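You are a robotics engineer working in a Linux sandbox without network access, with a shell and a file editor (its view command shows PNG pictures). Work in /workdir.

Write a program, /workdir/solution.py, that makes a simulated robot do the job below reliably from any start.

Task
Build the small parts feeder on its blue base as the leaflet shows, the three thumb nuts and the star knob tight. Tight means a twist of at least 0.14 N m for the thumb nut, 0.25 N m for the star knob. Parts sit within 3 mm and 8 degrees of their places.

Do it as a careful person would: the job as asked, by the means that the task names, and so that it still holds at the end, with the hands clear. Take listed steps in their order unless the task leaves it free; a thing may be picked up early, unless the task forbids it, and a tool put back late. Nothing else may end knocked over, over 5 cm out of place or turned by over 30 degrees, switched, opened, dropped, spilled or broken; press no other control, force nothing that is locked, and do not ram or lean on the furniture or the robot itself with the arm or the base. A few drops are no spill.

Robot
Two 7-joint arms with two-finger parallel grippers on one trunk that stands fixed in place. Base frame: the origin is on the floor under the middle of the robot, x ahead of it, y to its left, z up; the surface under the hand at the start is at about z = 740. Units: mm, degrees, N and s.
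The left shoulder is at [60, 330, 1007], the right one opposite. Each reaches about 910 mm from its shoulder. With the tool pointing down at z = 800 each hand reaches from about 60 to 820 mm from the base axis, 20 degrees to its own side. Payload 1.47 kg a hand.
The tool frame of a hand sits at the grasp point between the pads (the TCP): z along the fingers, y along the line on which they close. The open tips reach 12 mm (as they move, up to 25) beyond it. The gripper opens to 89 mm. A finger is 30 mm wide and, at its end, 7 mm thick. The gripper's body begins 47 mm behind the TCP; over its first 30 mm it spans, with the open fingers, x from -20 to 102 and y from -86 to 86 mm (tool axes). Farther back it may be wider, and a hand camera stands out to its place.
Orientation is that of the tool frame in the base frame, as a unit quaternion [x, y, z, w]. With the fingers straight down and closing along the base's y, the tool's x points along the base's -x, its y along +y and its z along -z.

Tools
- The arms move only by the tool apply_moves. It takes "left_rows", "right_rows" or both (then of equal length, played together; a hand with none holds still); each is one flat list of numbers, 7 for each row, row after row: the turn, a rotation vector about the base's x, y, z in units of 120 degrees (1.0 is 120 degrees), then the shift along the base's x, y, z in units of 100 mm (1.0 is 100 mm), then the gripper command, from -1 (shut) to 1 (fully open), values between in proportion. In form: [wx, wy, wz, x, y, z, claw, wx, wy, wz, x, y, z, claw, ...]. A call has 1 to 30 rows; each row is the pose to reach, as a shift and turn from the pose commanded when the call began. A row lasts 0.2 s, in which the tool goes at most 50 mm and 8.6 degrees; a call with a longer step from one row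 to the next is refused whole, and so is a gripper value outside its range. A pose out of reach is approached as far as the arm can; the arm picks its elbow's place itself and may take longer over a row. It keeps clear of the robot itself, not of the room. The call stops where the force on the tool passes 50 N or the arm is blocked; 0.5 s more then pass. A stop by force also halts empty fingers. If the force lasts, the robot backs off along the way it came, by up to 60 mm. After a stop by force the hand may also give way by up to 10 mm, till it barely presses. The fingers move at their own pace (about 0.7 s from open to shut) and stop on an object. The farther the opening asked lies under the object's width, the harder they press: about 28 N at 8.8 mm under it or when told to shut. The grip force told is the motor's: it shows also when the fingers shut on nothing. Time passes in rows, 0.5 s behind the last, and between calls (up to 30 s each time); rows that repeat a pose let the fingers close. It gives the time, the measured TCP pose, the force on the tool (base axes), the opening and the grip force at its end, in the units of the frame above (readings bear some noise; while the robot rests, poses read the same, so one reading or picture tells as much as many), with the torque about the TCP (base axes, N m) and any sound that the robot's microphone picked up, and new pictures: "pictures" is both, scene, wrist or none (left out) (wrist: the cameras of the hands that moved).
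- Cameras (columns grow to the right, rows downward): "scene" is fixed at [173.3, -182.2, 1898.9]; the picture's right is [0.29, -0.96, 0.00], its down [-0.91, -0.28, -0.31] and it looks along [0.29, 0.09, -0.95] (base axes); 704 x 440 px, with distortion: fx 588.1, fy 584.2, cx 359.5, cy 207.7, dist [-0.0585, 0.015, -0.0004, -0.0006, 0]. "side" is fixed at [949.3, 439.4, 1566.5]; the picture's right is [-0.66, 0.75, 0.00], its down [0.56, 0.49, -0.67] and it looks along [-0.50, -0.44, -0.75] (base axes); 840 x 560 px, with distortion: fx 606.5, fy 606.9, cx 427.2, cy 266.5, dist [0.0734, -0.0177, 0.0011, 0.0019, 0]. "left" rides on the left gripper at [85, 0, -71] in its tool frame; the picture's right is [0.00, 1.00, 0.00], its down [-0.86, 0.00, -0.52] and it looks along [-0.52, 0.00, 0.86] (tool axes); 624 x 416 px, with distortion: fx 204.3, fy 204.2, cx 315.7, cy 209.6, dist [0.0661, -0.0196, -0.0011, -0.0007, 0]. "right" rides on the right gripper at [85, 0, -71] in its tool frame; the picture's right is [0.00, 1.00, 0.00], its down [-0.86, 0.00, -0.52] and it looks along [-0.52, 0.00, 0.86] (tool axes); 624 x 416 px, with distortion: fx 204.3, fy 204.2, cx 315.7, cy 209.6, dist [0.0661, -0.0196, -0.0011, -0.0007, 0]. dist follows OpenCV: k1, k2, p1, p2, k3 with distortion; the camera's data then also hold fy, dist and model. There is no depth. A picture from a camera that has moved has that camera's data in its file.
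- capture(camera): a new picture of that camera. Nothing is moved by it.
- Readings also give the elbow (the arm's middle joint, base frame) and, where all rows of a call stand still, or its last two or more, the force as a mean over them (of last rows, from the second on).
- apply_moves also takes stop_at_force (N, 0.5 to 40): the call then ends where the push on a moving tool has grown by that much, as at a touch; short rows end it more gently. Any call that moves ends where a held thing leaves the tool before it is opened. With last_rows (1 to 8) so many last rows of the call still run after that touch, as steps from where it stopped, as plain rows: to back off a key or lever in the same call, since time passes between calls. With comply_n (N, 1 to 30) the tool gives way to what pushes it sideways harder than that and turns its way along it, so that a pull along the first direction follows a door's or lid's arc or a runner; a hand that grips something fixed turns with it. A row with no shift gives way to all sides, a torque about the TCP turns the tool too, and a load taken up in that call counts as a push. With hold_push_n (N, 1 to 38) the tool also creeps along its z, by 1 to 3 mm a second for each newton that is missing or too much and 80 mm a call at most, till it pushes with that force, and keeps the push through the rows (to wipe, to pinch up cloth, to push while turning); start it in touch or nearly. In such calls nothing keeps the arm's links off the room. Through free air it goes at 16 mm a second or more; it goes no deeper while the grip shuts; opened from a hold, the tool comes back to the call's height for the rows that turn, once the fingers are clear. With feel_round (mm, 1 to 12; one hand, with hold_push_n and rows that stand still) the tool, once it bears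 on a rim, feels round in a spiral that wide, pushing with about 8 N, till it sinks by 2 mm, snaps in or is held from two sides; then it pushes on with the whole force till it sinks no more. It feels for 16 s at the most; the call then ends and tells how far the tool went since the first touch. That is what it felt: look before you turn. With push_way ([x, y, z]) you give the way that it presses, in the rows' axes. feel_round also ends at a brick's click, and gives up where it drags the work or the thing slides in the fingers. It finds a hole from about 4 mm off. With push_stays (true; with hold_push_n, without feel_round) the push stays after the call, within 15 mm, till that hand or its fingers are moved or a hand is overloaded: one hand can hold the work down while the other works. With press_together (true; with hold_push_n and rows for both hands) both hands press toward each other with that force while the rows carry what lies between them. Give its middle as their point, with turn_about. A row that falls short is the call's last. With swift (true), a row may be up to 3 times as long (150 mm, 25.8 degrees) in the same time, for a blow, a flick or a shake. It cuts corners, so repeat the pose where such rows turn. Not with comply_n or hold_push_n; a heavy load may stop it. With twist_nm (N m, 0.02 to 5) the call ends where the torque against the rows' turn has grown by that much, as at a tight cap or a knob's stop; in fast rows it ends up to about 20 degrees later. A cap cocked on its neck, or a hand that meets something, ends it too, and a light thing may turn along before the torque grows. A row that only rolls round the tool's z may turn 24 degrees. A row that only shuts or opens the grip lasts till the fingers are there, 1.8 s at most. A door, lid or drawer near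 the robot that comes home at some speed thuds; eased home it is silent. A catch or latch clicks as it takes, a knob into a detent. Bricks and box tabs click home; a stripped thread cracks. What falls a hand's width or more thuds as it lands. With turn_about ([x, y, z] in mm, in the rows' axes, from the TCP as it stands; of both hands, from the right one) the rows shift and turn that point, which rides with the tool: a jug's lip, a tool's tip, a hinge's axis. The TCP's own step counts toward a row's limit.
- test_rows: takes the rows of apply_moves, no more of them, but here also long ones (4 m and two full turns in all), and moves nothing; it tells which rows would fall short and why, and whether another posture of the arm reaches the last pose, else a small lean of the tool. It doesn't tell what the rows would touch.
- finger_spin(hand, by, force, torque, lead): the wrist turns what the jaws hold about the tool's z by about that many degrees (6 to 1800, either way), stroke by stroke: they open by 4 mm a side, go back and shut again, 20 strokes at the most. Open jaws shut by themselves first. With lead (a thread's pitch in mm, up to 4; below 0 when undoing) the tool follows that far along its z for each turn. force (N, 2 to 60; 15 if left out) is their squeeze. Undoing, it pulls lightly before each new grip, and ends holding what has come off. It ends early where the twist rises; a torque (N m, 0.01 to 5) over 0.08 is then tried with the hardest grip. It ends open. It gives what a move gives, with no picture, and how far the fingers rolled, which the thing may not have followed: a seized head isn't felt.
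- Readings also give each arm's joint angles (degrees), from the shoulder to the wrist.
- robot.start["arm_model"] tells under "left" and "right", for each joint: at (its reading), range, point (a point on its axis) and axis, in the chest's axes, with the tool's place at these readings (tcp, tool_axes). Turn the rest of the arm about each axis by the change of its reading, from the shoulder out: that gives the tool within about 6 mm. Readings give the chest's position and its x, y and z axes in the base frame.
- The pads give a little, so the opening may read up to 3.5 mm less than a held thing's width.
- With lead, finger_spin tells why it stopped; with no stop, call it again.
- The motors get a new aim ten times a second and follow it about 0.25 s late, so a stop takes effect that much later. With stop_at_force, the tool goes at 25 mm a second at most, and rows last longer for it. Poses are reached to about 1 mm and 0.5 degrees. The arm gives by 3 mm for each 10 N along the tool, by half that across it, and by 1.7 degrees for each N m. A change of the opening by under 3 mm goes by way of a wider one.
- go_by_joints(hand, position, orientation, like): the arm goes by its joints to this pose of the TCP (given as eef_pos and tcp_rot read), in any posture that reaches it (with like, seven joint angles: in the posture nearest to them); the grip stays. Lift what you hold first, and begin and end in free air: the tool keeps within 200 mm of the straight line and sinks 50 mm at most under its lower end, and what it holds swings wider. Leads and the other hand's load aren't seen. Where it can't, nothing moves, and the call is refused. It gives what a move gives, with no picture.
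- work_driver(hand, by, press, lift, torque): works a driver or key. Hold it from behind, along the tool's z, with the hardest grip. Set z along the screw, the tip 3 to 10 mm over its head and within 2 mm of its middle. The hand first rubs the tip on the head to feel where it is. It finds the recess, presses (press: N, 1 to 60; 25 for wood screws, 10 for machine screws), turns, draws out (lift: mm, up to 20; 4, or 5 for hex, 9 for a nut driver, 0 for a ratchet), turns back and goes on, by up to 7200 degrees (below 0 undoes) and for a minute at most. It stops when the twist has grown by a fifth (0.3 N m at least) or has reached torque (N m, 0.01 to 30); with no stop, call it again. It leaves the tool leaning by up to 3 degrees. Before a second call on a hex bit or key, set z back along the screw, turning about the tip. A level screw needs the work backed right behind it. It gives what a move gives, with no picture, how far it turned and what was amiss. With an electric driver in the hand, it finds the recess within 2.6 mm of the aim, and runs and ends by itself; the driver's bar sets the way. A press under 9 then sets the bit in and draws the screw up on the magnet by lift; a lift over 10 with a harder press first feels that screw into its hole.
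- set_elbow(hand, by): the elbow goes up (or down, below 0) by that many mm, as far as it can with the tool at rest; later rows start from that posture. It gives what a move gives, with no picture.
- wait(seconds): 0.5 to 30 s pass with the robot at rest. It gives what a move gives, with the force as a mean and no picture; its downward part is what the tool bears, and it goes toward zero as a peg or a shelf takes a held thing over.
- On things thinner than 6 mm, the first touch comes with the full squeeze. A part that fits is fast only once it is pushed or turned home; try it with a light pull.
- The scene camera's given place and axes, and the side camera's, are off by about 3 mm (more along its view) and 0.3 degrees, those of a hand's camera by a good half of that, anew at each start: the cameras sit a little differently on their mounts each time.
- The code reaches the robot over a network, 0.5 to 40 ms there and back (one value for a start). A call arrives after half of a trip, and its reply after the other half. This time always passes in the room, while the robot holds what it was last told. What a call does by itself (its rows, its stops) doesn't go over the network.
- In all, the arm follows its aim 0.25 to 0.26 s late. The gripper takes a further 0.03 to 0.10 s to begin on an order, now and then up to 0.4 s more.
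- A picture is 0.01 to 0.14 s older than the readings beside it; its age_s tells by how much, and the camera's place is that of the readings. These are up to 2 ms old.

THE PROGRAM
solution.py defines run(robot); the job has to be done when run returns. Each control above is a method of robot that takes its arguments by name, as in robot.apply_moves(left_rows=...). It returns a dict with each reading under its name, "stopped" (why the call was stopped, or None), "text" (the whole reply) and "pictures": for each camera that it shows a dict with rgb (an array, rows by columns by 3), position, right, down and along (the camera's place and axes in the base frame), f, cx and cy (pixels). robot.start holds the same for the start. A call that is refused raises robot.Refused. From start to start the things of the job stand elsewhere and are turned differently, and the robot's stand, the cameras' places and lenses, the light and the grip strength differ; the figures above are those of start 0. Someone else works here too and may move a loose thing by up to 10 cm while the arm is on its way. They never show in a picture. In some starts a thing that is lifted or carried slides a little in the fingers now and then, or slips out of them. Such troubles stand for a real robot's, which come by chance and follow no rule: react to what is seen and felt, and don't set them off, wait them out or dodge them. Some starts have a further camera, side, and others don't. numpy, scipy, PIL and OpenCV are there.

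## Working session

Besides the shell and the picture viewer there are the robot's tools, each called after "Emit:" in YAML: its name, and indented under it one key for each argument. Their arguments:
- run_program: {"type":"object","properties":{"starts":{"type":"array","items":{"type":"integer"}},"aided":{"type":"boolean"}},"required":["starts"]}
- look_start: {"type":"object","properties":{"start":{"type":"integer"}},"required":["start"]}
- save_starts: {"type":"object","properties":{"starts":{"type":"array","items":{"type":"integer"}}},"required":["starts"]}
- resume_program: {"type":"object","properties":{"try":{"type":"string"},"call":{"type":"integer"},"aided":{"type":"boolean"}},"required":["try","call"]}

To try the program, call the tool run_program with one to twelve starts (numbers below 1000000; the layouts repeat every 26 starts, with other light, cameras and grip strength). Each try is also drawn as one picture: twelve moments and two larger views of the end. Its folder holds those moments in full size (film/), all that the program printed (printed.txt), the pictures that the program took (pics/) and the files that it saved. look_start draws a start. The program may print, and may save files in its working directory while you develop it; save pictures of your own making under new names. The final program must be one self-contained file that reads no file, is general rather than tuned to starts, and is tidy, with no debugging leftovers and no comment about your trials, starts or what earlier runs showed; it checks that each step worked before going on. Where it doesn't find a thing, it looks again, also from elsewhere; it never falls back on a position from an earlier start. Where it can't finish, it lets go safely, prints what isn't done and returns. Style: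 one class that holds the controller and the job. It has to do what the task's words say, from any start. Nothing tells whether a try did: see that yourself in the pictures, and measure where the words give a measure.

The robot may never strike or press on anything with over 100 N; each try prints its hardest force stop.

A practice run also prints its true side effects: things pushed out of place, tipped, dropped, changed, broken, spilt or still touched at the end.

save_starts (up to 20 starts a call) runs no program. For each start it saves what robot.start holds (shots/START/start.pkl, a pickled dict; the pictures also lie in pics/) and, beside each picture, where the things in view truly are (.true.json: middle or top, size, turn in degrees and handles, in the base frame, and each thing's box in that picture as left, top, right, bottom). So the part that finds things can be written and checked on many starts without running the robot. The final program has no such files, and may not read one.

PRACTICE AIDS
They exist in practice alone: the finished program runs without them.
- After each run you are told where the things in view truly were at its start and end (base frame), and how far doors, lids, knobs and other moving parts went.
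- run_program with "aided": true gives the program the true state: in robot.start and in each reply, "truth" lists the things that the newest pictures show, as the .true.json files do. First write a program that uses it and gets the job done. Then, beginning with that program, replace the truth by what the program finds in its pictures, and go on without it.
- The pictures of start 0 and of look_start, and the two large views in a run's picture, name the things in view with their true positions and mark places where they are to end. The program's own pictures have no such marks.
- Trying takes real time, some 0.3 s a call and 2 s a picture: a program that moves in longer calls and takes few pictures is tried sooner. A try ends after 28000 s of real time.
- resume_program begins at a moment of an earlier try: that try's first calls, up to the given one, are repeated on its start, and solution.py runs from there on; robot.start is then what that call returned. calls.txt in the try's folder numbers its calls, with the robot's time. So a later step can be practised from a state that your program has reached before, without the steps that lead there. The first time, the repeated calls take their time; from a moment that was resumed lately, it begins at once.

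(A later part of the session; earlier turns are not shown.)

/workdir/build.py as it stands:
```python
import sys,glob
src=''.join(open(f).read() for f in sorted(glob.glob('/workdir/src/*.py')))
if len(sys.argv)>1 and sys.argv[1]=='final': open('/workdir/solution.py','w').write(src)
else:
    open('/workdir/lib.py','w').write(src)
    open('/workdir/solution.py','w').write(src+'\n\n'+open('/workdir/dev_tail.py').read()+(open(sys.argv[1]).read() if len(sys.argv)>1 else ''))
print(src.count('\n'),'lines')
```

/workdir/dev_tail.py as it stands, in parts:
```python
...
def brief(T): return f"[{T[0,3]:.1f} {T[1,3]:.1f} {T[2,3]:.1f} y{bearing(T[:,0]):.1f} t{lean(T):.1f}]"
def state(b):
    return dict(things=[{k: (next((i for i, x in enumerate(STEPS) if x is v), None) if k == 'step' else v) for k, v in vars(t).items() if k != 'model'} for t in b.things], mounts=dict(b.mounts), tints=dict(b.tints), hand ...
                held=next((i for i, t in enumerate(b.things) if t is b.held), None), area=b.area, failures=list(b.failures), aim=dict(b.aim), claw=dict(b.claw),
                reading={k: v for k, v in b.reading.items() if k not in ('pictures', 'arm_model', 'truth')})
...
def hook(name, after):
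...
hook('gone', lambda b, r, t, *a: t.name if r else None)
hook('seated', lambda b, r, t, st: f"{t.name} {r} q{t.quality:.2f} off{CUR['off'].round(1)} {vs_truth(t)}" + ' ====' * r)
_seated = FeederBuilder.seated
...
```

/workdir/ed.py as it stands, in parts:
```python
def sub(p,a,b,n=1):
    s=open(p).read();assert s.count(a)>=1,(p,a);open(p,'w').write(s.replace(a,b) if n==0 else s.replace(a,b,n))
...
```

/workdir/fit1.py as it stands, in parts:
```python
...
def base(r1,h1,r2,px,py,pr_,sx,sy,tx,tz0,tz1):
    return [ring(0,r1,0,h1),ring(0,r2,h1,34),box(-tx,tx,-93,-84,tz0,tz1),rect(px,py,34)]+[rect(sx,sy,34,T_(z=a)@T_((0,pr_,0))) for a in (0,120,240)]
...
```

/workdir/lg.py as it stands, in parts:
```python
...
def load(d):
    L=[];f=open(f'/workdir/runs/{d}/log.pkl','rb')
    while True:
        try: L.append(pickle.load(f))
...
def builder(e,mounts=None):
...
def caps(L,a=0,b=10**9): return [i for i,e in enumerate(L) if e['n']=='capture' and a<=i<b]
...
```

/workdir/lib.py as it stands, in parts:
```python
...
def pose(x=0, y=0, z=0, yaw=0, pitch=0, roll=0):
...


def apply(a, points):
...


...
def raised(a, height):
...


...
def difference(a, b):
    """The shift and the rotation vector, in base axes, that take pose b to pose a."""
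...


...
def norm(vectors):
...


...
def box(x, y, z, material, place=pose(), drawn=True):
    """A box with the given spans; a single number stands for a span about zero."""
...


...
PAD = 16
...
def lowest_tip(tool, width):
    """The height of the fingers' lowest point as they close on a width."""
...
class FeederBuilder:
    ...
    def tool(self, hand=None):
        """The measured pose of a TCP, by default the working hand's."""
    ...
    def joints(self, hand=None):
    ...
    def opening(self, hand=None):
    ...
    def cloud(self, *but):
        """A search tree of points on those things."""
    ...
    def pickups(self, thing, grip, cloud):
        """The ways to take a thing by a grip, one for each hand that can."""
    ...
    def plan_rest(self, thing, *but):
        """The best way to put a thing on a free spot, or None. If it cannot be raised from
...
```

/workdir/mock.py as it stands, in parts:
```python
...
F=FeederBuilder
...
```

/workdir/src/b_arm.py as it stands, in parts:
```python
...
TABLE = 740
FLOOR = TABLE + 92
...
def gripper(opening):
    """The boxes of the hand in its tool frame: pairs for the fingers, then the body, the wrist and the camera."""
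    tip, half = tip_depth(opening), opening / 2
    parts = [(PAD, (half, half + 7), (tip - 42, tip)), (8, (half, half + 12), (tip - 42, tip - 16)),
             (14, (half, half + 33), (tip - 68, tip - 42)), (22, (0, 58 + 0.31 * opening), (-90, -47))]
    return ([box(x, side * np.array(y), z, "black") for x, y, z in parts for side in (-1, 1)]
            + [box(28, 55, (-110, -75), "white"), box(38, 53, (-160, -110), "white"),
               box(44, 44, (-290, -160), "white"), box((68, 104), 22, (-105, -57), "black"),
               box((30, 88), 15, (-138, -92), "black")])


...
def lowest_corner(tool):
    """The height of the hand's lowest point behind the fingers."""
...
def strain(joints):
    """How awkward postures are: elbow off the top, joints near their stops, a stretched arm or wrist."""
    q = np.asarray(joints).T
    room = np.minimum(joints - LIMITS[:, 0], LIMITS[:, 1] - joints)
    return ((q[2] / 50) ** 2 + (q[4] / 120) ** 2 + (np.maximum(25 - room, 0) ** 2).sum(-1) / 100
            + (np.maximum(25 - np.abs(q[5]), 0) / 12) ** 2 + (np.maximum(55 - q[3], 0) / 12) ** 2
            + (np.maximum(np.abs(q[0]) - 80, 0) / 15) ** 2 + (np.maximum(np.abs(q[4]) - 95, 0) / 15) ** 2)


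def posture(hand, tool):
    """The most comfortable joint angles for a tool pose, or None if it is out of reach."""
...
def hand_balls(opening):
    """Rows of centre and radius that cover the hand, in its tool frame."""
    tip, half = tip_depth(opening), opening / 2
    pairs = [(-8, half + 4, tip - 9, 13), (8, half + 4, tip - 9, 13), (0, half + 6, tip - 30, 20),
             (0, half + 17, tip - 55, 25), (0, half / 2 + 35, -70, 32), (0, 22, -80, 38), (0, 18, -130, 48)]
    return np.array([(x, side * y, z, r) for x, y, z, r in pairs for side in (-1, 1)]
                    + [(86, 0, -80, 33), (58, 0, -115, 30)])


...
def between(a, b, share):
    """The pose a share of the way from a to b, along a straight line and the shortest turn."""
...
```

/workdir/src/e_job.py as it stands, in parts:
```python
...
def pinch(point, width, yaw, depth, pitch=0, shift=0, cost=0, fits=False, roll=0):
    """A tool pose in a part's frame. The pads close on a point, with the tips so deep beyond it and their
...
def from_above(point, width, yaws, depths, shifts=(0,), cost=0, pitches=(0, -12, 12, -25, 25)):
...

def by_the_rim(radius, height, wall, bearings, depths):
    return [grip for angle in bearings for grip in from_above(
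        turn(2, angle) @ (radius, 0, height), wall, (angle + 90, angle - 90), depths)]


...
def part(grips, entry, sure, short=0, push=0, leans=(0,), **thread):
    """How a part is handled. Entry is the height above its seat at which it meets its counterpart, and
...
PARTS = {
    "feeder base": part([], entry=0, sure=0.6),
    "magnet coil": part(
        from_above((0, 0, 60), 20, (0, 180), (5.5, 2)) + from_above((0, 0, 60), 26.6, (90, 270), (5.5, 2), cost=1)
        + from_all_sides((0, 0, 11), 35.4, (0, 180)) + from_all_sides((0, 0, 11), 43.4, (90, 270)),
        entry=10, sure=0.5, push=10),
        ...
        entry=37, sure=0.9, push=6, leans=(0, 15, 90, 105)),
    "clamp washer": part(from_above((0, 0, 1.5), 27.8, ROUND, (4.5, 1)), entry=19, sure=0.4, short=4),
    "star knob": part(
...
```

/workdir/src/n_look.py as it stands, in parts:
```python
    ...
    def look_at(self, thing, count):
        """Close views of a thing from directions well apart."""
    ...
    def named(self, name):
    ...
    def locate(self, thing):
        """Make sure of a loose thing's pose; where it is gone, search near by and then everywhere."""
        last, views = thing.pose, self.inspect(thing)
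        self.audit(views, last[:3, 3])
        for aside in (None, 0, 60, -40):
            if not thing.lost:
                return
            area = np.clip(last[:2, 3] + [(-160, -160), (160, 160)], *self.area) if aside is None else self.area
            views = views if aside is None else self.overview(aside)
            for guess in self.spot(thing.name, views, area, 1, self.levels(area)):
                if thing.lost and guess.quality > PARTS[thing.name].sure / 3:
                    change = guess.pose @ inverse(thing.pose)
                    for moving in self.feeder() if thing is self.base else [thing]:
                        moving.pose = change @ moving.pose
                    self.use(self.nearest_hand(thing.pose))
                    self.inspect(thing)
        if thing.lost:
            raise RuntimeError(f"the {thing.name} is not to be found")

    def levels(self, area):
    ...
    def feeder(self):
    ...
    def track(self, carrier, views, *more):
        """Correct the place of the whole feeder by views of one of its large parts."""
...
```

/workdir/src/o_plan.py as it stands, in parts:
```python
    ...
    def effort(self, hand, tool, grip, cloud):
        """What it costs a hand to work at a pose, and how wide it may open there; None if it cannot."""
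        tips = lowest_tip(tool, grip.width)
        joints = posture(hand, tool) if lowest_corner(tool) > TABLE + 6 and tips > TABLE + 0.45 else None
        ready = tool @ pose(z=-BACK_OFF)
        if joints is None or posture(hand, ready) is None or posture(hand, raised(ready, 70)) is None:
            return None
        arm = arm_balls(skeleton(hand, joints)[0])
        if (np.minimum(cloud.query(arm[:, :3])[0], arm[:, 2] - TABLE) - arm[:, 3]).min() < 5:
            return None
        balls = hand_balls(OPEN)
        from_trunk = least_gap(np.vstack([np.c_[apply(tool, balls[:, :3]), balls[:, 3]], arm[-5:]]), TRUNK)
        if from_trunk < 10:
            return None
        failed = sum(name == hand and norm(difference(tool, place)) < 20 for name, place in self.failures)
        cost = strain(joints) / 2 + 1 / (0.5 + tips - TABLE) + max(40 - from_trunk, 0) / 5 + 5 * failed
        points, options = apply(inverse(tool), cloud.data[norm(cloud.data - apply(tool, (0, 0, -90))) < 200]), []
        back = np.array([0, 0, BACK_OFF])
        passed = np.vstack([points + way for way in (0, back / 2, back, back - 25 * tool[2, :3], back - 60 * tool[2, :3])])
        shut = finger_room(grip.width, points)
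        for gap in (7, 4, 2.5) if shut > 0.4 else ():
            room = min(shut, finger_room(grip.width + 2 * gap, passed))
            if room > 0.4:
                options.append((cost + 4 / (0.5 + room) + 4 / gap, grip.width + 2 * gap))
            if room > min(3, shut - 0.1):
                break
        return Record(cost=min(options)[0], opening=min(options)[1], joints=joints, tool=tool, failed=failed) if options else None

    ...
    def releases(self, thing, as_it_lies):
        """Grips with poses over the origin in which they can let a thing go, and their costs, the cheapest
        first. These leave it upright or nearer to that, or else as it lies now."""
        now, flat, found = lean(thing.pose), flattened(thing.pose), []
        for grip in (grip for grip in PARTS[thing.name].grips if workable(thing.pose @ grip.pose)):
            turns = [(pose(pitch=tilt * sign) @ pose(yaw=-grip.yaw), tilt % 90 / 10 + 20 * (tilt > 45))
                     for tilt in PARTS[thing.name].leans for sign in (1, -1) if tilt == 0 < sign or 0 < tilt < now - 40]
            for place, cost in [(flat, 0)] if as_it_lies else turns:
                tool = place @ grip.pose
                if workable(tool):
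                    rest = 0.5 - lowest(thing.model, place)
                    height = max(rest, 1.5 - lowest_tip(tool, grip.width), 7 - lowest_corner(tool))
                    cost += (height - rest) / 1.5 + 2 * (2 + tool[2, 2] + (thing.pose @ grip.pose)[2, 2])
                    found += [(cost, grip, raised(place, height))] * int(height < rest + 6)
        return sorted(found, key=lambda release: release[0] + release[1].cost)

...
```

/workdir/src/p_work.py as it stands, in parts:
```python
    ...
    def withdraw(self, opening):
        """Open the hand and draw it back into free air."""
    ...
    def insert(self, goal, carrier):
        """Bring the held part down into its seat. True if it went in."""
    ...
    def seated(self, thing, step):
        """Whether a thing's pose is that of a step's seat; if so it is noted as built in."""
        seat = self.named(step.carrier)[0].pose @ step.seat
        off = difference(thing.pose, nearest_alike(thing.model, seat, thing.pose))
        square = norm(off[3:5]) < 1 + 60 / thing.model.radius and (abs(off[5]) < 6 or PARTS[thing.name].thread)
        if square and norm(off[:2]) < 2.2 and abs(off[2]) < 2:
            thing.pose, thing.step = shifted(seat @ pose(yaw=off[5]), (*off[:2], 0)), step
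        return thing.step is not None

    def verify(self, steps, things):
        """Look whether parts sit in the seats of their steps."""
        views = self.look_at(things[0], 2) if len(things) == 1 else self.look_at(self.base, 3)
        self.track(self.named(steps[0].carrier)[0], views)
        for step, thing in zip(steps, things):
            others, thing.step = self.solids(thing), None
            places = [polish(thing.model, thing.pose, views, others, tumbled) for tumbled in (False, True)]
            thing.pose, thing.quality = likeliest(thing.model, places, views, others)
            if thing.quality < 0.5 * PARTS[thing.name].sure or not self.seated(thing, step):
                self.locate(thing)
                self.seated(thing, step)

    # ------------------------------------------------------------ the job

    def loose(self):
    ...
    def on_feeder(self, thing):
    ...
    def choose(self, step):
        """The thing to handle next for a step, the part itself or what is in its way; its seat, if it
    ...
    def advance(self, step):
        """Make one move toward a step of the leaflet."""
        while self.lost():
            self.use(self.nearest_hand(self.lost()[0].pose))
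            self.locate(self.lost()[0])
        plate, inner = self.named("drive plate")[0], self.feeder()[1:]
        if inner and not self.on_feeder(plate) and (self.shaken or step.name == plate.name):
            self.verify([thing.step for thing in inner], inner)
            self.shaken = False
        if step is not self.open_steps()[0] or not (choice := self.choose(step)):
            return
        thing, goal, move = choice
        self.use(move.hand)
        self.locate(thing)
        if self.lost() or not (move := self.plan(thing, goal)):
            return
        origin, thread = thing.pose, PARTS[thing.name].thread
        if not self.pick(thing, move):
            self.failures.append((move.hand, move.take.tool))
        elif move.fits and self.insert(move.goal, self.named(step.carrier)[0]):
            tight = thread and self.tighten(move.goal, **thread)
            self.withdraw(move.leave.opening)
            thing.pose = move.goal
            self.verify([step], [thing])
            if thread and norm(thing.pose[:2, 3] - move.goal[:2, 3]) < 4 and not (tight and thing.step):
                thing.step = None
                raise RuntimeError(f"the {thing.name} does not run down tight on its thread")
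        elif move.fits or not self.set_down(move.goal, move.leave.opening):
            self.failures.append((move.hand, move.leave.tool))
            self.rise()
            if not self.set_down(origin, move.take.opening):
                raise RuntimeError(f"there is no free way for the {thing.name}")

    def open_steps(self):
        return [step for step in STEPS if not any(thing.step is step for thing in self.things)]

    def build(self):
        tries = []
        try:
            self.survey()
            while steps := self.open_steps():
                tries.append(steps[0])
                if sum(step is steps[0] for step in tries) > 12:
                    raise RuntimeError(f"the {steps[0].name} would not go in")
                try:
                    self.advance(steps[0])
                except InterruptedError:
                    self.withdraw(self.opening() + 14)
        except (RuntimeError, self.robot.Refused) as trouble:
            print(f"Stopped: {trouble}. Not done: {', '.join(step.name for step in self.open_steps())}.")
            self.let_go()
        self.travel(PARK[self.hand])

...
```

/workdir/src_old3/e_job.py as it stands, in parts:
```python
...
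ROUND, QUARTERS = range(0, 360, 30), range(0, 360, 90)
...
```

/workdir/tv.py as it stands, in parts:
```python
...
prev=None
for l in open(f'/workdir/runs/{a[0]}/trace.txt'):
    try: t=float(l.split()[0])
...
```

```bash
cd /workdir && export OMP_NUM_THREADS=1 OPENBLAS_NUM_THREADS=1 && cp -r src src_old6 && cat > /tmp/e1.py <<'E'
import sys; sys.path.insert(0,'/workdir')
from ed import *
B,O,P,N,J='src/b_arm.py','src/o_plan.py','src/p_work.py','src/n_look.py','src/e_job.py'
sub(B,'''               box((30, 88), 15, (-138, -92), "black")])''','''               box((30, 88), 15, (-138, -92), "black"), box((-56, -20), 20, (-126, -79), "black")])''')
sub(B,'pairs for the fingers, then the body, the wrist and the camera.','pairs for the fingers, then the body, the wrist, the camera and a plug.')
sub(B,'[(86, 0, -80, 33), (58, 0, -115, 30)]','[(86, 0, -80, 33), (58, 0, -115, 30), (-38, 0, -103, 32)]')
sub(B,'''            + (np.maximum(np.abs(q[0]) - 80, 0) / 15) ** 2 + (np.maximum(np.abs(q[4]) - 95, 0) / 15) ** 2)''',
'''            + (np.maximum(q[0] - 62, 0) / 6) ** 2 + (np.maximum(-q[0] - 80, 0) / 15) ** 2
            + (np.maximum(np.abs(q[4]) - 95, 0) / 15) ** 2)''')
sub(B,'joints near their stops, a stretched arm or wrist.','joints near their stops, a stretched or crossed arm.')
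sub(O,'lowest_corner(tool) > TABLE + 6','lowest_corner(tool) > TABLE + 3')
sub(O,'''        if joints is None or posture(hand, ready) is None or posture(hand, raised(ready, 70)) is None:''',
'''        above = raised(ready, max(30, FLOOR + 30 - ready[2, 3]))
        if joints is None or posture(hand, ready) is None or posture(hand, above) is None:''')
sub(O,'7 - lowest_corner(tool)','4 - lowest_corner(tool)')
sub(N,'''        if thing.lost:
            raise RuntimeError(f"the {thing.name} is not to be found")
''','''        if thing.lost and thing.name in (self.base.name, self.open_steps()[0].name):
            raise RuntimeError(f"the {thing.name} is not to be found")
        if thing.lost:
            thing.pose, thing.lost = last, False
''')
sub(N,'''"""Make sure of a loose thing's pose; where it is gone, search near by and then everywhere."""''',
'''"""Make sure of a loose thing's pose; where it is gone, search near by and then everywhere. One that
        stays hidden is kept clear of where it was last, and is looked for again when it is needed."""''')
sub(P,'''        seat = self.named(step.carrier)[0].pose @ step.seat
        off = difference(''','''        carrier = self.named(step.carrier)[0]
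        seat = carrier.pose @ step.seat
        off = difference(''')
sub(P,'''        if square and norm(off[:2]) < 2.2 and abs(off[2]) < 2:''','''        if square and norm(off[:2]) < 2.2 and abs(off[2]) < 2 and (carrier.step or carrier is self.base):''')
sub(P,'''        views = self.look_at(things[0], 2) if len(things) == 1 else self.look_at(self.base, 3)
        self.track(self.named(steps[0].carrier)[0], views)
''','''        carrier = self.named(steps[0].carrier)[0]
        views = self.look_at(things[0], 2) if len(things) == 1 else self.look_at(carrier, 3)
        self.track(carrier, views)
''')
sub(P,'''    # ------------------------------------------------------------ the job
''','''    def recheck(self):
        """Look again at the parts that are built in but neither clamped nor hidden by a later one."""
        if any(thing.model.radius > 60 and self.on_feeder(thing) for thing in self.loose()):
            return
        exposed, self.shaken = [], False
        for thing in (thing for step in STEPS for thing in self.things if thing.step is step):
            exposed = [] if PARTS[thing.name].thread else [thing] if thing.model.radius > 60 else exposed + [thing]
        if exposed:
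            self.verify([thing.step for thing in exposed], exposed)

    # ------------------------------------------------------------ the job
''')
between(P,'''        plate, inner = self.named("drive plate")[0]''','''        thing, goal, move = choice''','''        if self.shaken or step.name == "drive plate":
            self.recheck()
        fallen = (thing for thing in self.loose() if thing.name == step.name and not PARTS[step.name].thread)
        if step is not self.open_steps()[0] or any(self.seated(thing, step) for thing in fallen):
            return
        if not (choice := self.choose(step)):
            return
''')
sub(P,'''            self.failures.append((move.hand, move.take.tool))
''','''            self.failed(move.take.tool)
''')
sub(P,'''            self.failures.append((move.hand, move.leave.tool))
''','''            self.failed(move.leave.tool)
''')
sub(P,'''    def open_steps(self):''','''    def failed(self, tool):
        """Note that the working hand did not get on at a pose; it may have touched the feeder."""
        self.failures.append((self.hand, tool))
        self.shaken |= norm(tool[:2, 3] - self.base.pose[:2, 3]) < 250

    def open_steps(self):''')
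sub(P,'''> 12:
                    raise''','''> 20:
                    raise''')
sub(P,'''                    self.withdraw(self.opening() + 14)
        except (RuntimeError''','''                    self.withdraw(self.opening() + 14)
                if not self.open_steps():
                    self.recheck()
        except (RuntimeError''')
E
cat ed.py; python3 /tmp/e1.py && sed -n '/def advance/,/def failed/p' src/p_work.py; cat q5.py; python3 tv.py 018_start41 0 3000 -x "hold_push|twist|sight" | tail -30 | cut -c1-220
```

```text
def sub(p,a,b,n=1):
    s=open(p).read();assert s.count(a)>=1,(p,a);open(p,'w').write(s.replace(a,b) if n==0 else s.replace(a,b,n))
def between(p,a,b,new):
    s=open(p).read();i=s.index(a);j=s.index(b,i) if b else len(s);open(p,'w').write(s[:i]+new+s[j:])
    def advance(self, step):
        """Make one move toward a step of the leaflet."""
        while self.lost():
            self.use(self.nearest_hand(self.lost()[0].pose))
            self.locate(self.lost()[0])
        if self.shaken or step.name == "drive plate":
            self.recheck()
        fallen = (thing for thing in self.loose() if thing.name == step.name and not PARTS[step.name].thread)
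        if step is not self.open_steps()[0] or any(self.seated(thing, step) for thing in fallen):
            return
        if not (choice := self.choose(step)):
            return
        thing, goal, move = choice
        self.use(move.hand)
        self.locate(thing)
        if self.lost() or not (move := self.plan(thing, goal)):
            return
        origin, thread = thing.pose, PARTS[thing.name].thread
        if not self.pick(thing, move):
            self.failed(move.take.tool)
        elif move.fits and self.insert(move.goal, self.named(step.carrier)[0]):
            tight = thread and self.tighten(move.goal, **thread)
            self.withdraw(move.leave.opening)
            thing.pose = move.goal
            self.verify([step], [thing])
            if thread and norm(thing.pose[:2, 3] - move.goal[:2, 3]) < 4 and not (tight and thing.step):
                thing.step = None
                raise RuntimeError(f"the {thing.name} does not run down tight on its thread")
        elif move.fits or not self.set_down(move.goal, move.leave.opening):
            self.failed(move.leave.tool)
            self.rise()
            if not self.set_down(origin, move.take.opening):
                raise RuntimeError(f"there is no free way for the {thing.name}")

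    def failed(self, tool):
from lg import *
L=load('018_start45');i=caps(L,465,475)[-1];b=builder(L[i]);st=b.open_steps()[0];seat=b.named(st.carrier)[0].pose@st.seat
print(st.name,brief(seat),[brief(t.pose) for t in b.named('leaflet')])
t=min((t for t in b.loose() if t.name==st.name),key=lambda t:norm(t.pose[:2,3]-(586,16)));cloud=b.cloud(t);g=PARTS[t.name].grips[0]
for h in HANDS:
  for yaw in range(0,360,45):
    tool=seat@pose(yaw=yaw)@g.pose;q=posture(h,tool);ready=tool@pose(z=-18)
    pts=apply(inverse(tool),cloud.data)
    print(h,yaw,None if q is None else (q.round(),round(strain(q),1)),posture(h,ready) is not None,posture(h,raised(ready,70)) is not None,finger_room(19,pts).round(1),finger_room(33,pts+(0,0,78)).round(1),None if q is None else (cloud.query(arm_balls(skeleton(h,q)[0])[:,:3])[0]-arm_balls(skeleton(h,q)[0])[:,3]).min().round(),b.effort(h,tool,g,cloud) is not None)
print([(t.name,brief(t.pose)) for t in b.things if t.name in('leaflet','feeder base')])
1812 #1090 seated bowl True q1.23 off[0.8 0.2 0.3 0 0.1 -0.1] truth d[0.1 -0.2 0.1] y-89.0 t0 ==== 
1812 #1090 plan cone FIT left c4.6 w54 take[472.1 41.0 764.3 y88.2 t179.8] o68 leave[460.1 -130.3 896.2 y90.8 t179.9] o68 goal[460.1 -130.3 872.0 y-179.2 t0.1] 
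1824 #1097 inspect cone left 2v q1.70[472.2 41.3 740.0 y178.2 t0.0] truth d[0.2 0.3 0 ] y-168.0 t0 
1824 #1097 plan cone FIT left c3.9 w54 take[472.2 41.3 764.2 y88.2 t180.0] o68 leave[460.1 -130.3 896.2 y90.8 t179.9] o68 goal[460.1 -130.3 872.0 y-179.2 t0.1] 
1837 #1106 pick cone True o54.1 g21.1 F[0.8 -0.8 -0.6] held d[0.4 0.3 0.5] t0/0 
1846 #1116 s3 [460.5 -129.4 896.3] F [0.8 1.1 0.7] o 54.1 STOP held d[0.4 -0.7 0.1] t0/0
1853 #1118 insert True at[0.7 -0.6 0 -0.2 0 0.3] held d[-0.2 -1 0.1] t0/0 
1863 #1127 seated cone True q1.02 off[0.2 0 -0.1 0 0.1 0 ] truth d[-0.5 -0.3 0 ] y-165.0 t0 ==== 
1863 #1127 plan clamp washer FIT left c4.8 w27.8 take[291.7 -305.0 778.1 y-86.3 t180.0] o42 leave[460.3 -130.3 916.1 y-59.0 t179.9] o42 goal[460.3 -130.3 890.0 y31.0 t0.1] 
1873 #1133 inspect clamp washer left 2v q1.47[291.8 -304.8 756.0 y-5.3 t0.0] truth d[-0.2 0.2 -0.5] y-90.0 t0 
1887 #1142 pick clamp washer True o28.2 g21.0 F[-0.1 0.3 0.1] held d[0.3 0 -0.5] t0/1 
1888 #1143 INJECT clamp washer 0.32
1889 #1145 [377.7 -242.9 977.8] F [-0.2 -0.2 0.4] o 42.0 heard: thud held d[-34.3 4.3 186.2] t0/91
1890 #1145 lose clamp washer[377.6 -242.8 739.7 y1.3 t0.4] 
1912 #1160 inspect clamp washer right 3v q0.06LOST[377.6 -242.8 739.7 y1.3 t0.4] truth d[-27.3 0.3 0.2] y14.0 t0 
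1912 #1160 audit clamp washer 
1912 #1160 spot clamp washer q1.42[404.7 -242.4 740.0 y20.8 t0.0]; q0.11[452.3 -218.6 839.2 y-4.0 t0.0] 
1926 #1169 inspect clamp washer right 3v q1.38[404.6 -242.4 740.0 y-46.0 t0.0] truth d[-0.4 0.7 0.5] y14.0 t0 
1926 #1169 plan clamp washer REST None 
1941 #1178 inspect clamp washer right 3v q1.18[404.4 -242.5 740.0 y-13.2 t0.0] truth d[-0.6 0.5 0.5] y14.0 t0 
1957 #1187 inspect clamp washer right 3v q1.30[404.7 -242.4 740.0 y-9.0 t0.0] truth d[-0.3 0.7 0.5] y14.0 t0 
1972 #1196 inspect clamp washer right 3v q1.29[404.4 -242.4 740.0 y2.7 t0.0] truth d[-0.6 0.6 0.5] y14.0 t0 
1987 #1205 inspect clamp washer right 3v q1.33[404.4 -242.4 740.0 y2.7 t0.0] truth d[-0.6 0.6 0.5] y14.0 t0 
2002 #1214 inspect clamp washer right 3v q1.30[404.6 -242.4 740.0 y0.5 t0.0] truth d[-0.4 0.7 0.5] y14.0 t0 
2017 #1223 inspect clamp washer right 3v q1.36[404.5 -242.5 740.0 y0.5 t0.0] truth d[-0.5 0.6 0.5] y14.0 t0 
2033 #1232 inspect clamp washer right 3v q1.28[404.6 -242.5 740.0 y2.3 t0.0] truth d[-0.4 0.6 0.5] y14.0 t0 
2047 #1241 inspect clamp washer right 3v q1.34[404.4 -242.5 740.0 y2.3 t0.0] truth d[-0.6 0.5 0.5] y14.0 t0 
2063 #1250 inspect clamp washer right 3v q1.30[404.5 -242.4 740.0 y-5.6 t0.0] truth d[-0.5 0.6 0.5] y14.0 t0 
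2076 #1259 inspect clamp washer right 3v q1.33[404.4 -242.4 740.0 y-16.2 t0.0] truth d[-0.5 0.7 0.5] y14.0 t0 
2082 #1260 END
```

```bash
cd /workdir && export OMP_NUM_THREADS=1 OPENBLAS_NUM_THREADS=1 && cat > /tmp/e2.py <<'E'
import sys; sys.path.insert(0,'/workdir')
from ed import *
J='src/e_job.py'
sub(J,'''def by_the_rim(''','''def by_a_corner(point, width):
    """Slanted grips for a thin part that lies close under something; a corner of each pad takes hold."""
    return [pinch(point, width, yaw, np.cos(np.radians(pitch)), pitch, np.sign(pitch) * (PAD - 1), abs(pitch) / 15)
            for yaw in range(0, 360, 15) for pitch in (-60, -45, -30, -15, 15, 30)]


def by_the_rim(''')
sub(J,'''part(from_above((0, 0, 1.5), 27.8, ROUND, (4.5, 1)), entry=19, sure=0.4, short=4),''','''part(
        from_above((0, 0, 1.5), 27.8, ROUND, (4.5, 1), (0, -6, 6)) + by_a_corner((0, 0, 1.5), 27.8),
        entry=19, sure=0.4, short=4),''')
sub('dev_tail.py','''hook('seated', lambda b, r, t, st: f''','''hook('seated', lambda b, r, t, st: None if norm(CUR['off'][:2]) > 60 else f''')
E
python3 /tmp/e2.py && python3 build.py && cat > /tmp/a2.py <<'E'
import sys; sys.path.insert(0,'/workdir')
from lg import *
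for g in by_a_corner((0,0,1.5),27.8)[:6]: print(brief(g.pose), round(lowest_tip(g.pose,27.8),2), round(lowest_corner(g.pose),1))
L=load('018_start41');i=caps(L,1160,1169)[-1];b=builder(L[i]);b.shaken=False
t=b.named('clamp washer')[0];t.lost=False;t.pose=pose(404.6,-242.4,740)
c=time.time();m=b.plan_rest(t);print(time.time()-c, m and (m.hand,m.cost,brief(m.take.tool),m.take.opening,brief(m.goal),brief(m.leave.tool)))
for r in (100,110,120,135,150,170):
  out=''
  for a in range(0,360,30):
    t.pose=pose(*(b.base.pose[:2,3]+r*np.array([np.cos(np.radians(a)),np.sin(np.radians(a))])),740)
    cl=b.cloud(t)
    if cl.query(apply(t.pose,t.model.cloud))[0].min()<2: out+=' x ';continue
    ms=[m for g in PARTS[t.name].grips for m in b.pickups(t,g,cl)]
    out+=f"{min(ms,key=lambda m:m.cost).cost:3.0f}" if ms else ' - '
  print(r,out)
E
python3 /tmp/a2.py
```

```text
2038 lines
[-13.8 0.0 26.8 y180.0 t120.0] 0.38 -34.8
[-6.6 0.0 29.3 y180.0 t135.0] 0.29 -3.9
[0.9 0.0 29.9 y180.0 t150.0] 0.25 27.3
[8.3 0.0 28.6 y180.0 t165.0] 0.31 42.9
[-8.3 0.0 28.6 y180.0 t165.0] 0.31 42.9
[-0.9 0.0 29.9 y180.0 t150.0] 0.25 38.9
0.8313734531402588 None
100  -  -  -  -  -  -  -  -  -  -  -  - 
110  -  -  -  -  -  -  -  -  -  -  -  - 
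120  -  -  -  -  -  -  x  -  -  x  -  - 
135   7  5  5 -   5 x  x  x  x  x  x   5
150   5  4  4 -   4 x  x  x  x  x  x   4
170   6  4  4  4  4 x  x  x  x  x  x   4
```

```bash
cd /workdir && export OMP_NUM_THREADS=1 OPENBLAS_NUM_THREADS=1 && python3 - <<'E'
from ed import *
sub('src/e_job.py','''pinch(point, width, yaw, np.cos(np.radians(pitch)), pitch, np.sign(pitch) * (PAD - 1), abs(pitch) / 15)
            for yaw in range(0, 360, 15) for pitch in (-60, -45, -30, -15, 15, 30)]''','''pinch(point, width, yaw, 0.4, pitch, np.sign(pitch) * (PAD - 0.5), abs(pitch) / 15)
            for yaw in range(0, 360, 15) for pitch in (-52, -45, -37, -30, -15, 15, 30, 45)]''')
E
python3 build.py && sed -i 's/\[:6\]/[:8]/' /tmp/a2.py && python3 /tmp/a2.py; sed -n '/"feeder base": shape/,/"star knob"/p' src/a_geometry.py
```

```text
2038 lines
[-9.9 0.0 28.9 y180.0 t128.0] 0.86 -18.0
[-6.5 0.0 29.9 y180.0 t135.0] 0.86 -3.3
[-2.5 0.0 30.5 y180.0 t143.0] 0.88 13.5
[1.1 0.0 30.6 y180.0 t150.0] 0.9 28.0
[8.6 0.0 29.3 y180.0 t165.0] 0.98 43.5
[-8.6 0.0 29.3 y180.0 t165.0] 0.98 43.5
[-1.1 0.0 30.6 y180.0 t150.0] 0.9 39.6
[6.5 0.0 29.9 y180.0 t135.0] 0.86 33.0
1.0104939937591553 ('left', np.float64(11.494069203941127), '[408.9 -235.0 769.3 y-120.0 t165.0]', 35.8, '[527.0 72.0 740.5 y-60.0 t0.0]', '[535.6 72.0 769.8 y180.0 t165.0]')
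100  -  -  -  -  -  -  -  -  -  -  -  - 
110  -  -  10  9  9 10 -  11  9 10  8 - 
120   9  7  6  6  7  7 x   8  7 x   6  7
135   6  5  5  6  5 x  x  x  x  x  x   5
150   5  4  4  5  4 x  x  x  x  x  x   4
170   6  4  4  4  4 x  x  x  x  x  x   4
    "feeder base": shape(
        [ring(0, 86, (8, 22.9), "teal"), ring(0, 77.8, (22.9, 33.5), "teal"),
         box(19.6, (-92.7, -85), (8.5, 21.5), "yellow"), ring(0, 70, (0, 8), "black", drawn=False)],
        [rectangle(23.2, 19.3, 33.5)] + [rectangle(17.1, 12.1, 33.5, p) for p in POCKETS], step=5),
    "magnet coil": shape(
        [box(21.7, 17.7, (0, 12.3), "black"), box(17.2, 13.2, (12.3, 52), "copper"),
         box(19, 16, (52, 53.4), "black"), box(13, 10, (53.4, 65.7), "black")], step=3.5, period=180, mark="copper"),
    "spring pack": shape(
        [box(15.9, 10.9, (0, 16), "steel"), box(9.8, 10.9, (56.2, 70), "steel", STUD),
         ring(0, 2.9, (70, 88.8), "steel", STUD), box((2, 3.6), 10.1, 25, "olive", LEAVES),
         box((-3.6, -2), 10.1, 25, "olive", LEAVES)], step=3.5, mark="olive"),
    "drive plate": shape(
        [ring(0, 71.6, (0, 7), "steel"), ring(0, 21, (7, 34.1), "steel"),
         ring(0, 12, (34.1, 38.3), "steel", drawn=False), ring(0, 4.9, (38.3, 74.5), "steel")],
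        [polygon(14, 38.3, 6)] + [polygon(3.4, 7, place=p @ STUD) for p in POCKETS], step=5, period=120,
        holes=[(raised(p @ STUD, 7), 3.4) for p in POCKETS]),
    "thumb nut": shape(
        [ring(3, 9.55, (3.9, 14.8), "brass"), ring(3, 5.6, (0, 3.9), "brass")], step=1.8, period=0, mark="brass",
        holes=[(pose(z=14.8), 3), (DOWN, 3)], rests=(0, 43, 90, 180)),
    "drive cover": shape([ring(79.2, 82, (0, 87.8), "pale")], step=6, period=0),
    "feeder bowl": shape(
        [ring(77.8, 81, (0, 44.1), "steel", drawn=False), ring(13.5, 77.8, (0, 4.2), "steel", drawn=False),
         box((79, 113), 8.3, (34.5, 43.5), "steel", OUTLET)]
        + [box((-15, 10), 9, (21, 23.7), "steel", lug) for lug in LUGS.values()]
        + [box(4, 4, (23.7, 36.2), "steel", lug) for lug in LUGS.values()]
        + [box(2.5, 2.5, (36.2, 40), "steel", lug, drawn=False) for lug in LUGS.values()]
        + [box((66, 78), 14, (0, 4 + a / 11.3), "steel", pose(yaw=a), drawn=False) for a in range(40, 380, 20)],
        [polygon(77.8, 44.1), polygon(81, 44.1), polygon(81, 0), polygon(14.4, 4.2, 6)]
        + [rectangle(2.5, 2.5, 40, lug) for lug in LUGS.values()], step=5),
    "centre cone": shape(
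        [ring(0, 27.1, (0, 9.3), "white"), ring(5.3, 27.1, (9.3, 18), "white", top=14.6)], step=3, period=0, mark="white",
        rests=(0, 90, 145, 180)),
    "clamp washer": shape([ring(5.7, 13.9, (0, 3), "steel")], step=2, period=0),
    "star knob": shape(
```

```bash
cd /workdir && export OMP_NUM_THREADS=1 OPENBLAS_NUM_THREADS=1 && cat mock.py; ls v/found*; (timeout 560 python3 mock.py 45 26 43 > /tmp/m1.txt 2>&1 &  timeout 560 python3 mock.py 49 27 40 > /tmp/m2.txt 2>&1; wait); cat /tmp/m1.txt /tmp/m2.txt | cut -c1-200 | tail -40
```

```text
# kinematic mock: exercises control flow and planning with perfect vision.  python3 mock.py START...
import sys,pickle,time,traceback,os
src=open('/workdir/solution.py').read()
os.makedirs('/tmp/mock',exist_ok=True)
G={'__name__':'sol'};exec(compile(src,'solution.py','exec'),G);globals().update({k:v for k,v in G.items() if not k.startswith('__')})
class Ref(Exception): pass
class Mock:
    Refused=Ref
    def __init__(s):
        s.T={h:PARK[h].copy() for h in HANDS};s.q={h:posture(h,PARK[h]) for h in HANDS};s.o=dict.fromkeys(HANDS,89.);s.t=0;s.n=0
        s.start=dict(s.rep(),pictures=dict.fromkeys(HANDS+('scene',)))
    def rep(s,why=None):
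        r=dict(t=s.t,stopped=why,text='');s.n+=1
        for h in HANDS: r.update({h+'_eef_pos':s.T[h][:3,3].round(1).tolist(),h+'_tcp_rot':Rotation.from_matrix(s.T[h][:3,:3]).as_quat(),h+'_joint angles':s.q[h],h+'_opening':s.o[h],h+'_wrist_force':[0,0,0],h+'_ft_torque':[0,0,0],h+'_grip_force':0})
        return r
    def apply_moves(s,left_rows=None,right_rows=None,**k):
        h='left' if left_rows else 'right';R=np.reshape(left_rows or right_rows,(-1,7));T0=s.T[h];prev=T0
        assert len(R)<=30 and np.abs(R[:,6]).max()<=1
        for r in R:
            T=frame(Rotation.from_rotvec(r[:3]*120,degrees=True).as_matrix()@T0[:3,:3],T0[:3,3]+r[3:6]*100)
            d=difference(T,prev);assert norm(d[:3])<=50 and norm(d[3:])<=(24 if norm(d[:3])<1e-6 else 8.6),d
            s.t+=max(.2,norm(d[:3])/25*('stop_at_force' in k));prev=T
        s.T[h]=T;s.t+=.5;Q=postures(h,T)
        if len(Q): s.q[h]=Q[((np.abs(Q-s.q[h])*(1,1,1,1,1,1,.1)).max(1)+10*strain(Q)).argmin()]
        else: print('   unreachable row',brief(T))
        s.o[h]=(R[-1,6]+1)/2*89
        if s.o[h]<CUR.get('w',0)-3: s.o[h]=CUR['w']
        if 'twist_nm' in k:
            s.k=getattr(s,'k',0)+1
            if s.k%5>2: return s.rep('twist')
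        return s.rep()
    def go_by_joints(s,hand,position,orientation,like):
        s.T[hand]=frame(Rotation.from_quat(orientation).as_matrix(),position);s.t+=np.abs(s.q[hand]-like).max()/52+1;s.q[hand]=np.array(like);return s.rep()
    def finger_spin(s,hand,**k):
        s.t+=150;s.o[hand]+=8;return s.rep('the twist at the wrist rose to the torque asked for')
    def wait(s,seconds): s.t+=seconds;return s.rep()
    def __getattr__(s,n): raise AttributeError(n)
def settled(t,P):
    P=P.copy();tl=lean(P)
    if P[2,3]<TABLE+60 and not CUR['b'].on_feeder(Record(pose=P,model=t.model)):
        want=0 if tl<30 else 90 if tl<150 else 180
        if abs(tl-want)>1 and t.name in('thumb nut','centre cone','star knob') or tl<30: P=pose(*P[:3,3])@frame(swing(P[:3,2],unit(P[:3,2]*(1,1,0)) if want==90 else (0,0,1-want/90))@P[:3,:3],(0,0,0))
        P=raised(P,TABLE-lowest(t.model,P))
    return P
F=FeederBuilder
def picture(b,cam): return Record(pose=b.tool(cam if cam in HANDS else None)@HAND_CAMERA,covers=[],camera=cam)
F.picture=picture;G['develop']=lambda v,t:v
G['refine']=lambda m,st,*a,**k:st
G['judge']=lambda *a,**k:np.array([1.,1.])
G['polish']=lambda m,p,*a:p
G['rate']=lambda m,p,*a:np.zeros(len(p))
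G['likeliest']=lambda m,p,*a:(p[0],1.5)
def find_at(m,spot,views,others,last=None):
    t=min((t for t in CUR['b'].things if t.model is m),key=lambda t:norm(apply(t.pose,anchor_of(m))-spot));return t.pose,1.5
G['find_at']=find_at
_pick=F.pick
def pick(b,t,m): CUR['w']=m.grip.width;return _pick(b,t,m)
F.pick=pick
_sd=F.set_down
def set_down(b,*m):
    t=b.held;r=_sd(b,*m)
    if r: t.pose=settled(t,t.pose)
    return r
F.set_down=set_down
G['flush']=lambda:None
for s in map(int,sys.argv[1:]):
    TRACE.clear();b=CUR['b']=F(Mock());t0=time.process_time()
    for n,P,q in pickle.load(open(f'/workdir/v/found{s}.pkl','rb')): b.things.append(new_thing(n,P,q))
    b.base=b.things[0];w=b.named('holders')[0].pose[:2,3];b.area=w+[(-80,-405),(600,765)];b.tints=dict.fromkeys(b.mounts);b.survey=lambda:None
    for st in STEPS[:int(os.environ.get('STEP',0))]:
        t=next(t for t in b.loose() if t.name==st.name);t.pose=b.named(st.carrier)[0].pose@st.seat;t.step=st
    if os.environ.get('HOOK'): exec(open(os.environ['HOOK']).read())
    try: b.build()
    except Exception: print(traceback.format_exc()[-500:])
    open(f'/tmp/mock/{s}.txt','w').write('\n'.join(TRACE)+'\n')
    print(s,'t',round(b.robot.t),'calls',b.robot.n,'cpu',round(time.process_time()-t0),'rests',sum('set_down' in l for l in TRACE),'failed',sum('FAILED' in l for l in TRACE),'open',len(b.open_steps()),flush=True)
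v/found26.pkl
v/found27.pkl
v/found40.pkl
v/found43.pkl
v/found45.pkl
v/found49.pkl
45 t 869 calls 635 cpu 107 rests 4 failed 0 open 0
26 t 1021 calls 736 cpu 139 rests 8 failed 0 open 0
43 t 1032 calls 746 cpu 153 rests 9 failed 1 open 0
49 t 970 calls 724 cpu 153 rests 7 failed 1 open 0
27 t 798 calls 583 cpu 93 rests 2 failed 0 open 0
40 t 898 calls 662 cpu 158 rests 6 failed 8 open 0
```

```bash
cd /workdir && export OMP_NUM_THREADS=1 OPENBLAS_NUM_THREADS=1 && grep -h "FAILED" -B1 /tmp/mock/40.txt /tmp/mock/43.txt /tmp/mock/49.txt | cut -c1-220; echo; grep -h "plan .*nut" /tmp/mock/26.txt | cut -c1-200 | awk 'NR%2==0'
```

```text
   17.0 #0 pick spring pack True o20.0 g0 F[0, 0, 0]  (0.2s)
   20.4 #0 travel FAILED [357.1 -441.9 930.7 y-60.0 t120.0] (29.2s)
--
  813.6 #0 plan air jet FIT left c3.8 w18 take[433.0 170.5 785.3 y-150.0 t180.0] o32 leave[378.5 27.0 937.5 y-34.8 t179.9] o32 goal[382.2 24.5 892.2 y-34.8 t0.1] (0.1s)
  813.6 #0 travel FAILED [397.6 185.8 903.8 y-69.7 t180.0] (1.1s)
  813.6 #0 travel FAILED [425.9 196.3 903.8 y-69.7 t180.0] (1.2s)
  815.3 #0 travel FAILED [367.9 190.8 903.8 y-69.7 t180.0] (3.9s)
  817.0 #0 travel FAILED [402.4 204.9 903.8 y-24.7 t180.0] (2.9s)
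  817.0 #0 travel FAILED [425.9 196.3 903.8 y-69.7 t180.0] (1.6s)
  817.0 #0 travel FAILED [397.6 185.8 903.8 y-69.7 t180.0] (1.1s)
  818.7 #0 travel FAILED [445.1 219.5 903.8 y-69.7 t180.0] (1.9s)
--
  316.0 #0 pick thumb nut True o19.0 g0 F[0, 0, 0]  (0.3s)
  319.4 #0 travel FAILED [371.2 -391.3 889.4 y30.0 t120.0] (19.4s)
--
  629.6 #0 insert True at[-0.  -0.   2.5 -0.   0.   0. ]  (0.2s)
  634.1 #0 travel FAILED [585.5 26.1 960.3 y-159.2 t140.0] (8.6s)

  226.6 #0 plan thumb nut REST right c6.0 w19 take[353.4 125.3 768.3 y-177.4 t180.0] o33 leave[378.9 210.8 768.8 y-180.0 t180.0] o33 goal[372.9 210.8 740.5 y-120.0 t0.0] (1.7s)
  259.0 #0 plan thumb nut FIT right c2.5 w19 take[373.0 210.8 771.3 y120.0 t180.0] o33 leave[536.1 -9.8 872.1 y93.2 t179.9] o33 goal[536.1 -9.8 840.8 y-146.8 t0.1] (0.5s)
  333.2 #0 plan thumb nut REST left c9.4 w19 take[395.6 -119.3 770.3 y-83.0 t138.3] o27 leave[396.9 -139.2 770.8 y180.0 t180.0] o33 goal[402.9 -139.2 740.5 y-180.0 t0.0] (0.6s)
  366.7 #0 plan thumb nut FIT left c2.4 w19 take[402.9 -139.2 771.3 y180.0 t180.0] o33 leave[482.8 -87.7 872.0 y-176.8 t179.9] o33 goal[482.8 -87.7 840.7 y-176.8 t0.1] (0.7s)
  431.1 #0 plan thumb nut REST left c35.8 w19 take[242.6 -45.1 766.5 y-156.8 t115.6] o27 leave[395.0 -139.2 770.9 y-180.0 t165.0] o33 goal[402.9 -139.2 753.6 y-90.0 t105.0] (2.2s)
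  463.4 #0 plan thumb nut REST left c5.9 w19 take[412.0 -139.2 768.8 y-180.0 t180.0] o33 leave[398.4 -131.5 769.3 y-60.0 t180.0] o33 goal[402.9 -139.2 750.0 y-74.5 t90.0] (3.9s)
  501.8 #0 plan thumb nut REST right c12.4 w19 take[392.0 -120.2 769.7 y-60.0 t120.0] o33 leave[402.9 -153.1 770.1 y-90.0 t165.0] o33 goal[402.9 -139.2 743.7 y-90.0 t15.0] (0.5s)
  539.1 #0 plan thumb nut FIT right c2.6 w19 take[402.9 -139.3 771.3 y-180.0 t180.0] o33 leave[576.9 -94.9 872.0 y153.2 t179.9] o33 goal[576.9 -94.9 840.7 y-116.8 t0.1] (0.7s)
```

```bash
cd /workdir && export OMP_NUM_THREADS=1 OPENBLAS_NUM_THREADS=1 && grep -n "FAILED" -B6 -A5 /tmp/mock/40.txt | tail -32 | cut -c1-200; cat > /tmp/h1.py <<'E'
_tr=F.travel
def travel(b,goal,tries=3):
    q=b.joints().copy();here=b.aim[b.hand]
    r=_tr(b,goal,tries)
    if not r:
        pickle.dump(dict(state=state(b),goal=goal,q=q,here=here),open(f'/tmp/fail_{s}_{int(b.robot.t)}.pkl','wb'))
        print('FAIL',b.hand,q.round(),brief(here),'->',posture(b.hand,goal),brief(goal),flush=True)
    return r
F.travel=travel
E
(HOOK=/tmp/h1.py timeout 300 python3 mock.py 40 > /tmp/m1.txt 2>&1 & HOOK=/tmp/h1.py timeout 300 python3 mock.py 43 > /tmp/m2.txt 2>&1; wait); cat /tmp/m1.txt /tmp/m2.txt
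```

```text
1-    0.0 #0 plan spring pack REST right c9.4 w20 take[458.6 -112.1 802.4 y86.5 t173.2] o34 leave[357.1 -441.9 811.6 y-60.0 t120.0] o34 goal[370.4 -450.5 740.5 y-150.0 t0.0] (1.0s)
2-    7.5 #0 inspect spring pack right 3v q1.50[448.2 -160.1 748.8 y-3.4 t53.2]  (2.4s)
3-    7.5 #0 plan spring pack REST right c8.7 w20 take[458.6 -112.1 802.7 y86.5 t173.2] o34 leave[357.1 -441.9 811.6 y-60.0 t120.0] o34 goal[370.4 -450.5 740.5 y-150.0 t0.0] (0.8s)
4-   17.0 #0 pick spring pack True o20.0 g0 F[0, 0, 0]  (0.2s)
5:   20.4 #0 travel FAILED [357.1 -441.9 930.7 y-60.0 t120.0] (29.2s)
6-   20.4 #0 set_down False (29.2s)
7-   23.3 #0 sight [ 0.  0. -0.  0.  0.  0.] o20.0  (0.0s)
8-   31.1 #0 set_down True (0.2s)
9-   31.1 #0 plan spring pack REST right c8.6 w20 take[458.6 -112.1 802.2 y86.5 t173.2] o34 leave[361.8 -463.8 811.6 y30.0 t120.0] o34 goal[370.4 -450.5 740.5 y-60.0 t0.0] (0.7s)
10-   39.2 #0 inspect spring pack right 3v q1.50[448.2 -160.1 748.8 y-3.4 t53.2]  (2.5s)
--
152-  789.3 #0 inspect air jet left 3v q1.50[429.0 168.2 749.0 y94.7 t90.0]  (2.3s)
153-  789.3 #0 plan air jet REST left c11.9 w34.5 take[397.4 173.9 769.9 y-175.3 t150.0] o48 leave[411.5 182.2 771.6 y-60.0 t120.0] o48 goal[429.1 168.2 740.5 y-150.0 t0.0] (0.2s)
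154-  799.4 #0 pick air jet True o34.5 g0 F[0, 0, 0]  (0.2s)
155-  805.6 #0 sight [-0.  0.  0. -0.  0.  0.] o34.5  (0.0s)
156-  813.6 #0 set_down True (2.1s)
157-  813.6 #0 plan air jet FIT left c3.8 w18 take[433.0 170.5 785.3 y-150.0 t180.0] o32 leave[378.5 27.0 937.5 y-34.8 t179.9] o32 goal[382.2 24.5 892.2 y-34.8 t0.1] (0.1s)
158:  813.6 #0 travel FAILED [397.6 185.8 903.8 y-69.7 t180.0] (1.1s)
159:  813.6 #0 travel FAILED [425.9 196.3 903.8 y-69.7 t180.0] (1.2s)
160:  815.3 #0 travel FAILED [367.9 190.8 903.8 y-69.7 t180.0] (3.9s)
161:  817.0 #0 travel FAILED [402.4 204.9 903.8 y-24.7 t180.0] (2.9s)
162:  817.0 #0 travel FAILED [425.9 196.3 903.8 y-69.7 t180.0] (1.6s)
163:  817.0 #0 travel FAILED [397.6 185.8 903.8 y-69.7 t180.0] (1.1s)
164:  818.7 #0 travel FAILED [445.1 219.5 903.8 y-69.7 t180.0] (1.9s)
165-  822.6 #0 inspect air jet left 1v q1.50[429.1 168.2 740.0 y-150.0 t0.0]  (15.6s)
166-  822.6 #0 plan air jet FIT left c3.8 w18 take[433.0 170.5 785.3 y-150.0 t180.0] o32 leave[378.5 27.0 937.5 y-34.8 t179.9] o32 goal[382.2 24.5 892.2 y-34.8 t0.1] (0.1s)
167-  833.2 #0 pick air jet True o18.0 g0 F[0, 0, 0]  (0.2s)
168-  838.9 #0 sight [-0.  0. -0.  0.  0. -0.] o18.0  (0.0s)
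169-  841.4 #0 sight [ 0.  0. -0.  0.  0.  0.] o18.0  (0.0s)
FAIL right [ -1.  -2.  27. 128.   9.  51. -66.] [458.6 -112.1 916.7 y86.5 t173.2] -> [-32.93   1.56  63.98 163.32  99.51 -62.88 -18.  ] [357.1 -441.9 930.7 y-60.0 t120.0]
FAIL left [-27.  16.   6. 158. -85. -58.   6.] [403.7 195.7 882.1 y-60.0 t120.0] -> [ 17.42 -15.04   5.58 143.55   1.85  51.45 -48.  ] [397.6 185.8 903.8 y-69.7 t180.0]
FAIL left [-27.  16.   6. 158. -85. -58.   6.] [403.7 195.7 882.1 y-60.0 t120.0] -> [ 12.28 -10.65   7.63 139.31   1.8   51.26 -51.  ] [425.9 196.3 903.8 y-69.7 t180.0]
FAIL left [-27.  16.   6. 158. -85. -58.   6.] [403.7 195.7 882.1 y-60.0 t120.0] -> [ 25.23 -21.06  -0.89 148.85  -0.41  52.2  -45.  ] [367.9 190.8 903.8 y-69.7 t180.0]
FAIL left [-89.  24.  67. 157. -99. -38.  18.] [403.7 195.7 912.1 y-60.0 t120.0] -> [ 14.77 -15.56   5.17 144.02   1.77  51.49  -6.  ] [402.4 204.9 903.8 y-24.7 t180.0]
FAIL left [ -96.   13.   75.  155. -100.  -47.   27.] [403.7 195.7 942.1 y-60.0 t120.0] -> [ 12.28 -10.65   7.63 139.31   1.8   51.26 -51.  ] [425.9 196.3 903.8 y-69.7 t180.0]
FAIL left [ -96.   13.   75.  155. -100.  -47.   27.] [403.7 195.7 942.1 y-60.0 t120.0] -> [ 17.42 -15.04   5.58 143.55   1.85  51.45 -48.  ] [397.6 185.8 903.8 y-69.7 t180.0]
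FAIL left [ -96.   13.   75.  155. -100.  -47.   27.] [403.7 195.7 942.1 y-60.0 t120.0] -> [ 13.52  -8.44   2.44 137.17   0.46  51.26 -54.  ] [445.1 219.5 903.8 y-69.7 t180.0]
40 t 898 calls 662 cpu 188 rests 6 failed 8 open 0
FAIL right [ -8.   3.  79. 115.  -1.  64. -75.] [214.0 122.2 978.3 y146.4 t177.1] -> [-88.32  13.24  24.05 163.39 -98.27 -55.19   6.  ] [371.2 -391.3 889.4 y30.0 t120.0]
43 t 1032 calls 746 cpu 180 rests 9 failed 1 open 0
```

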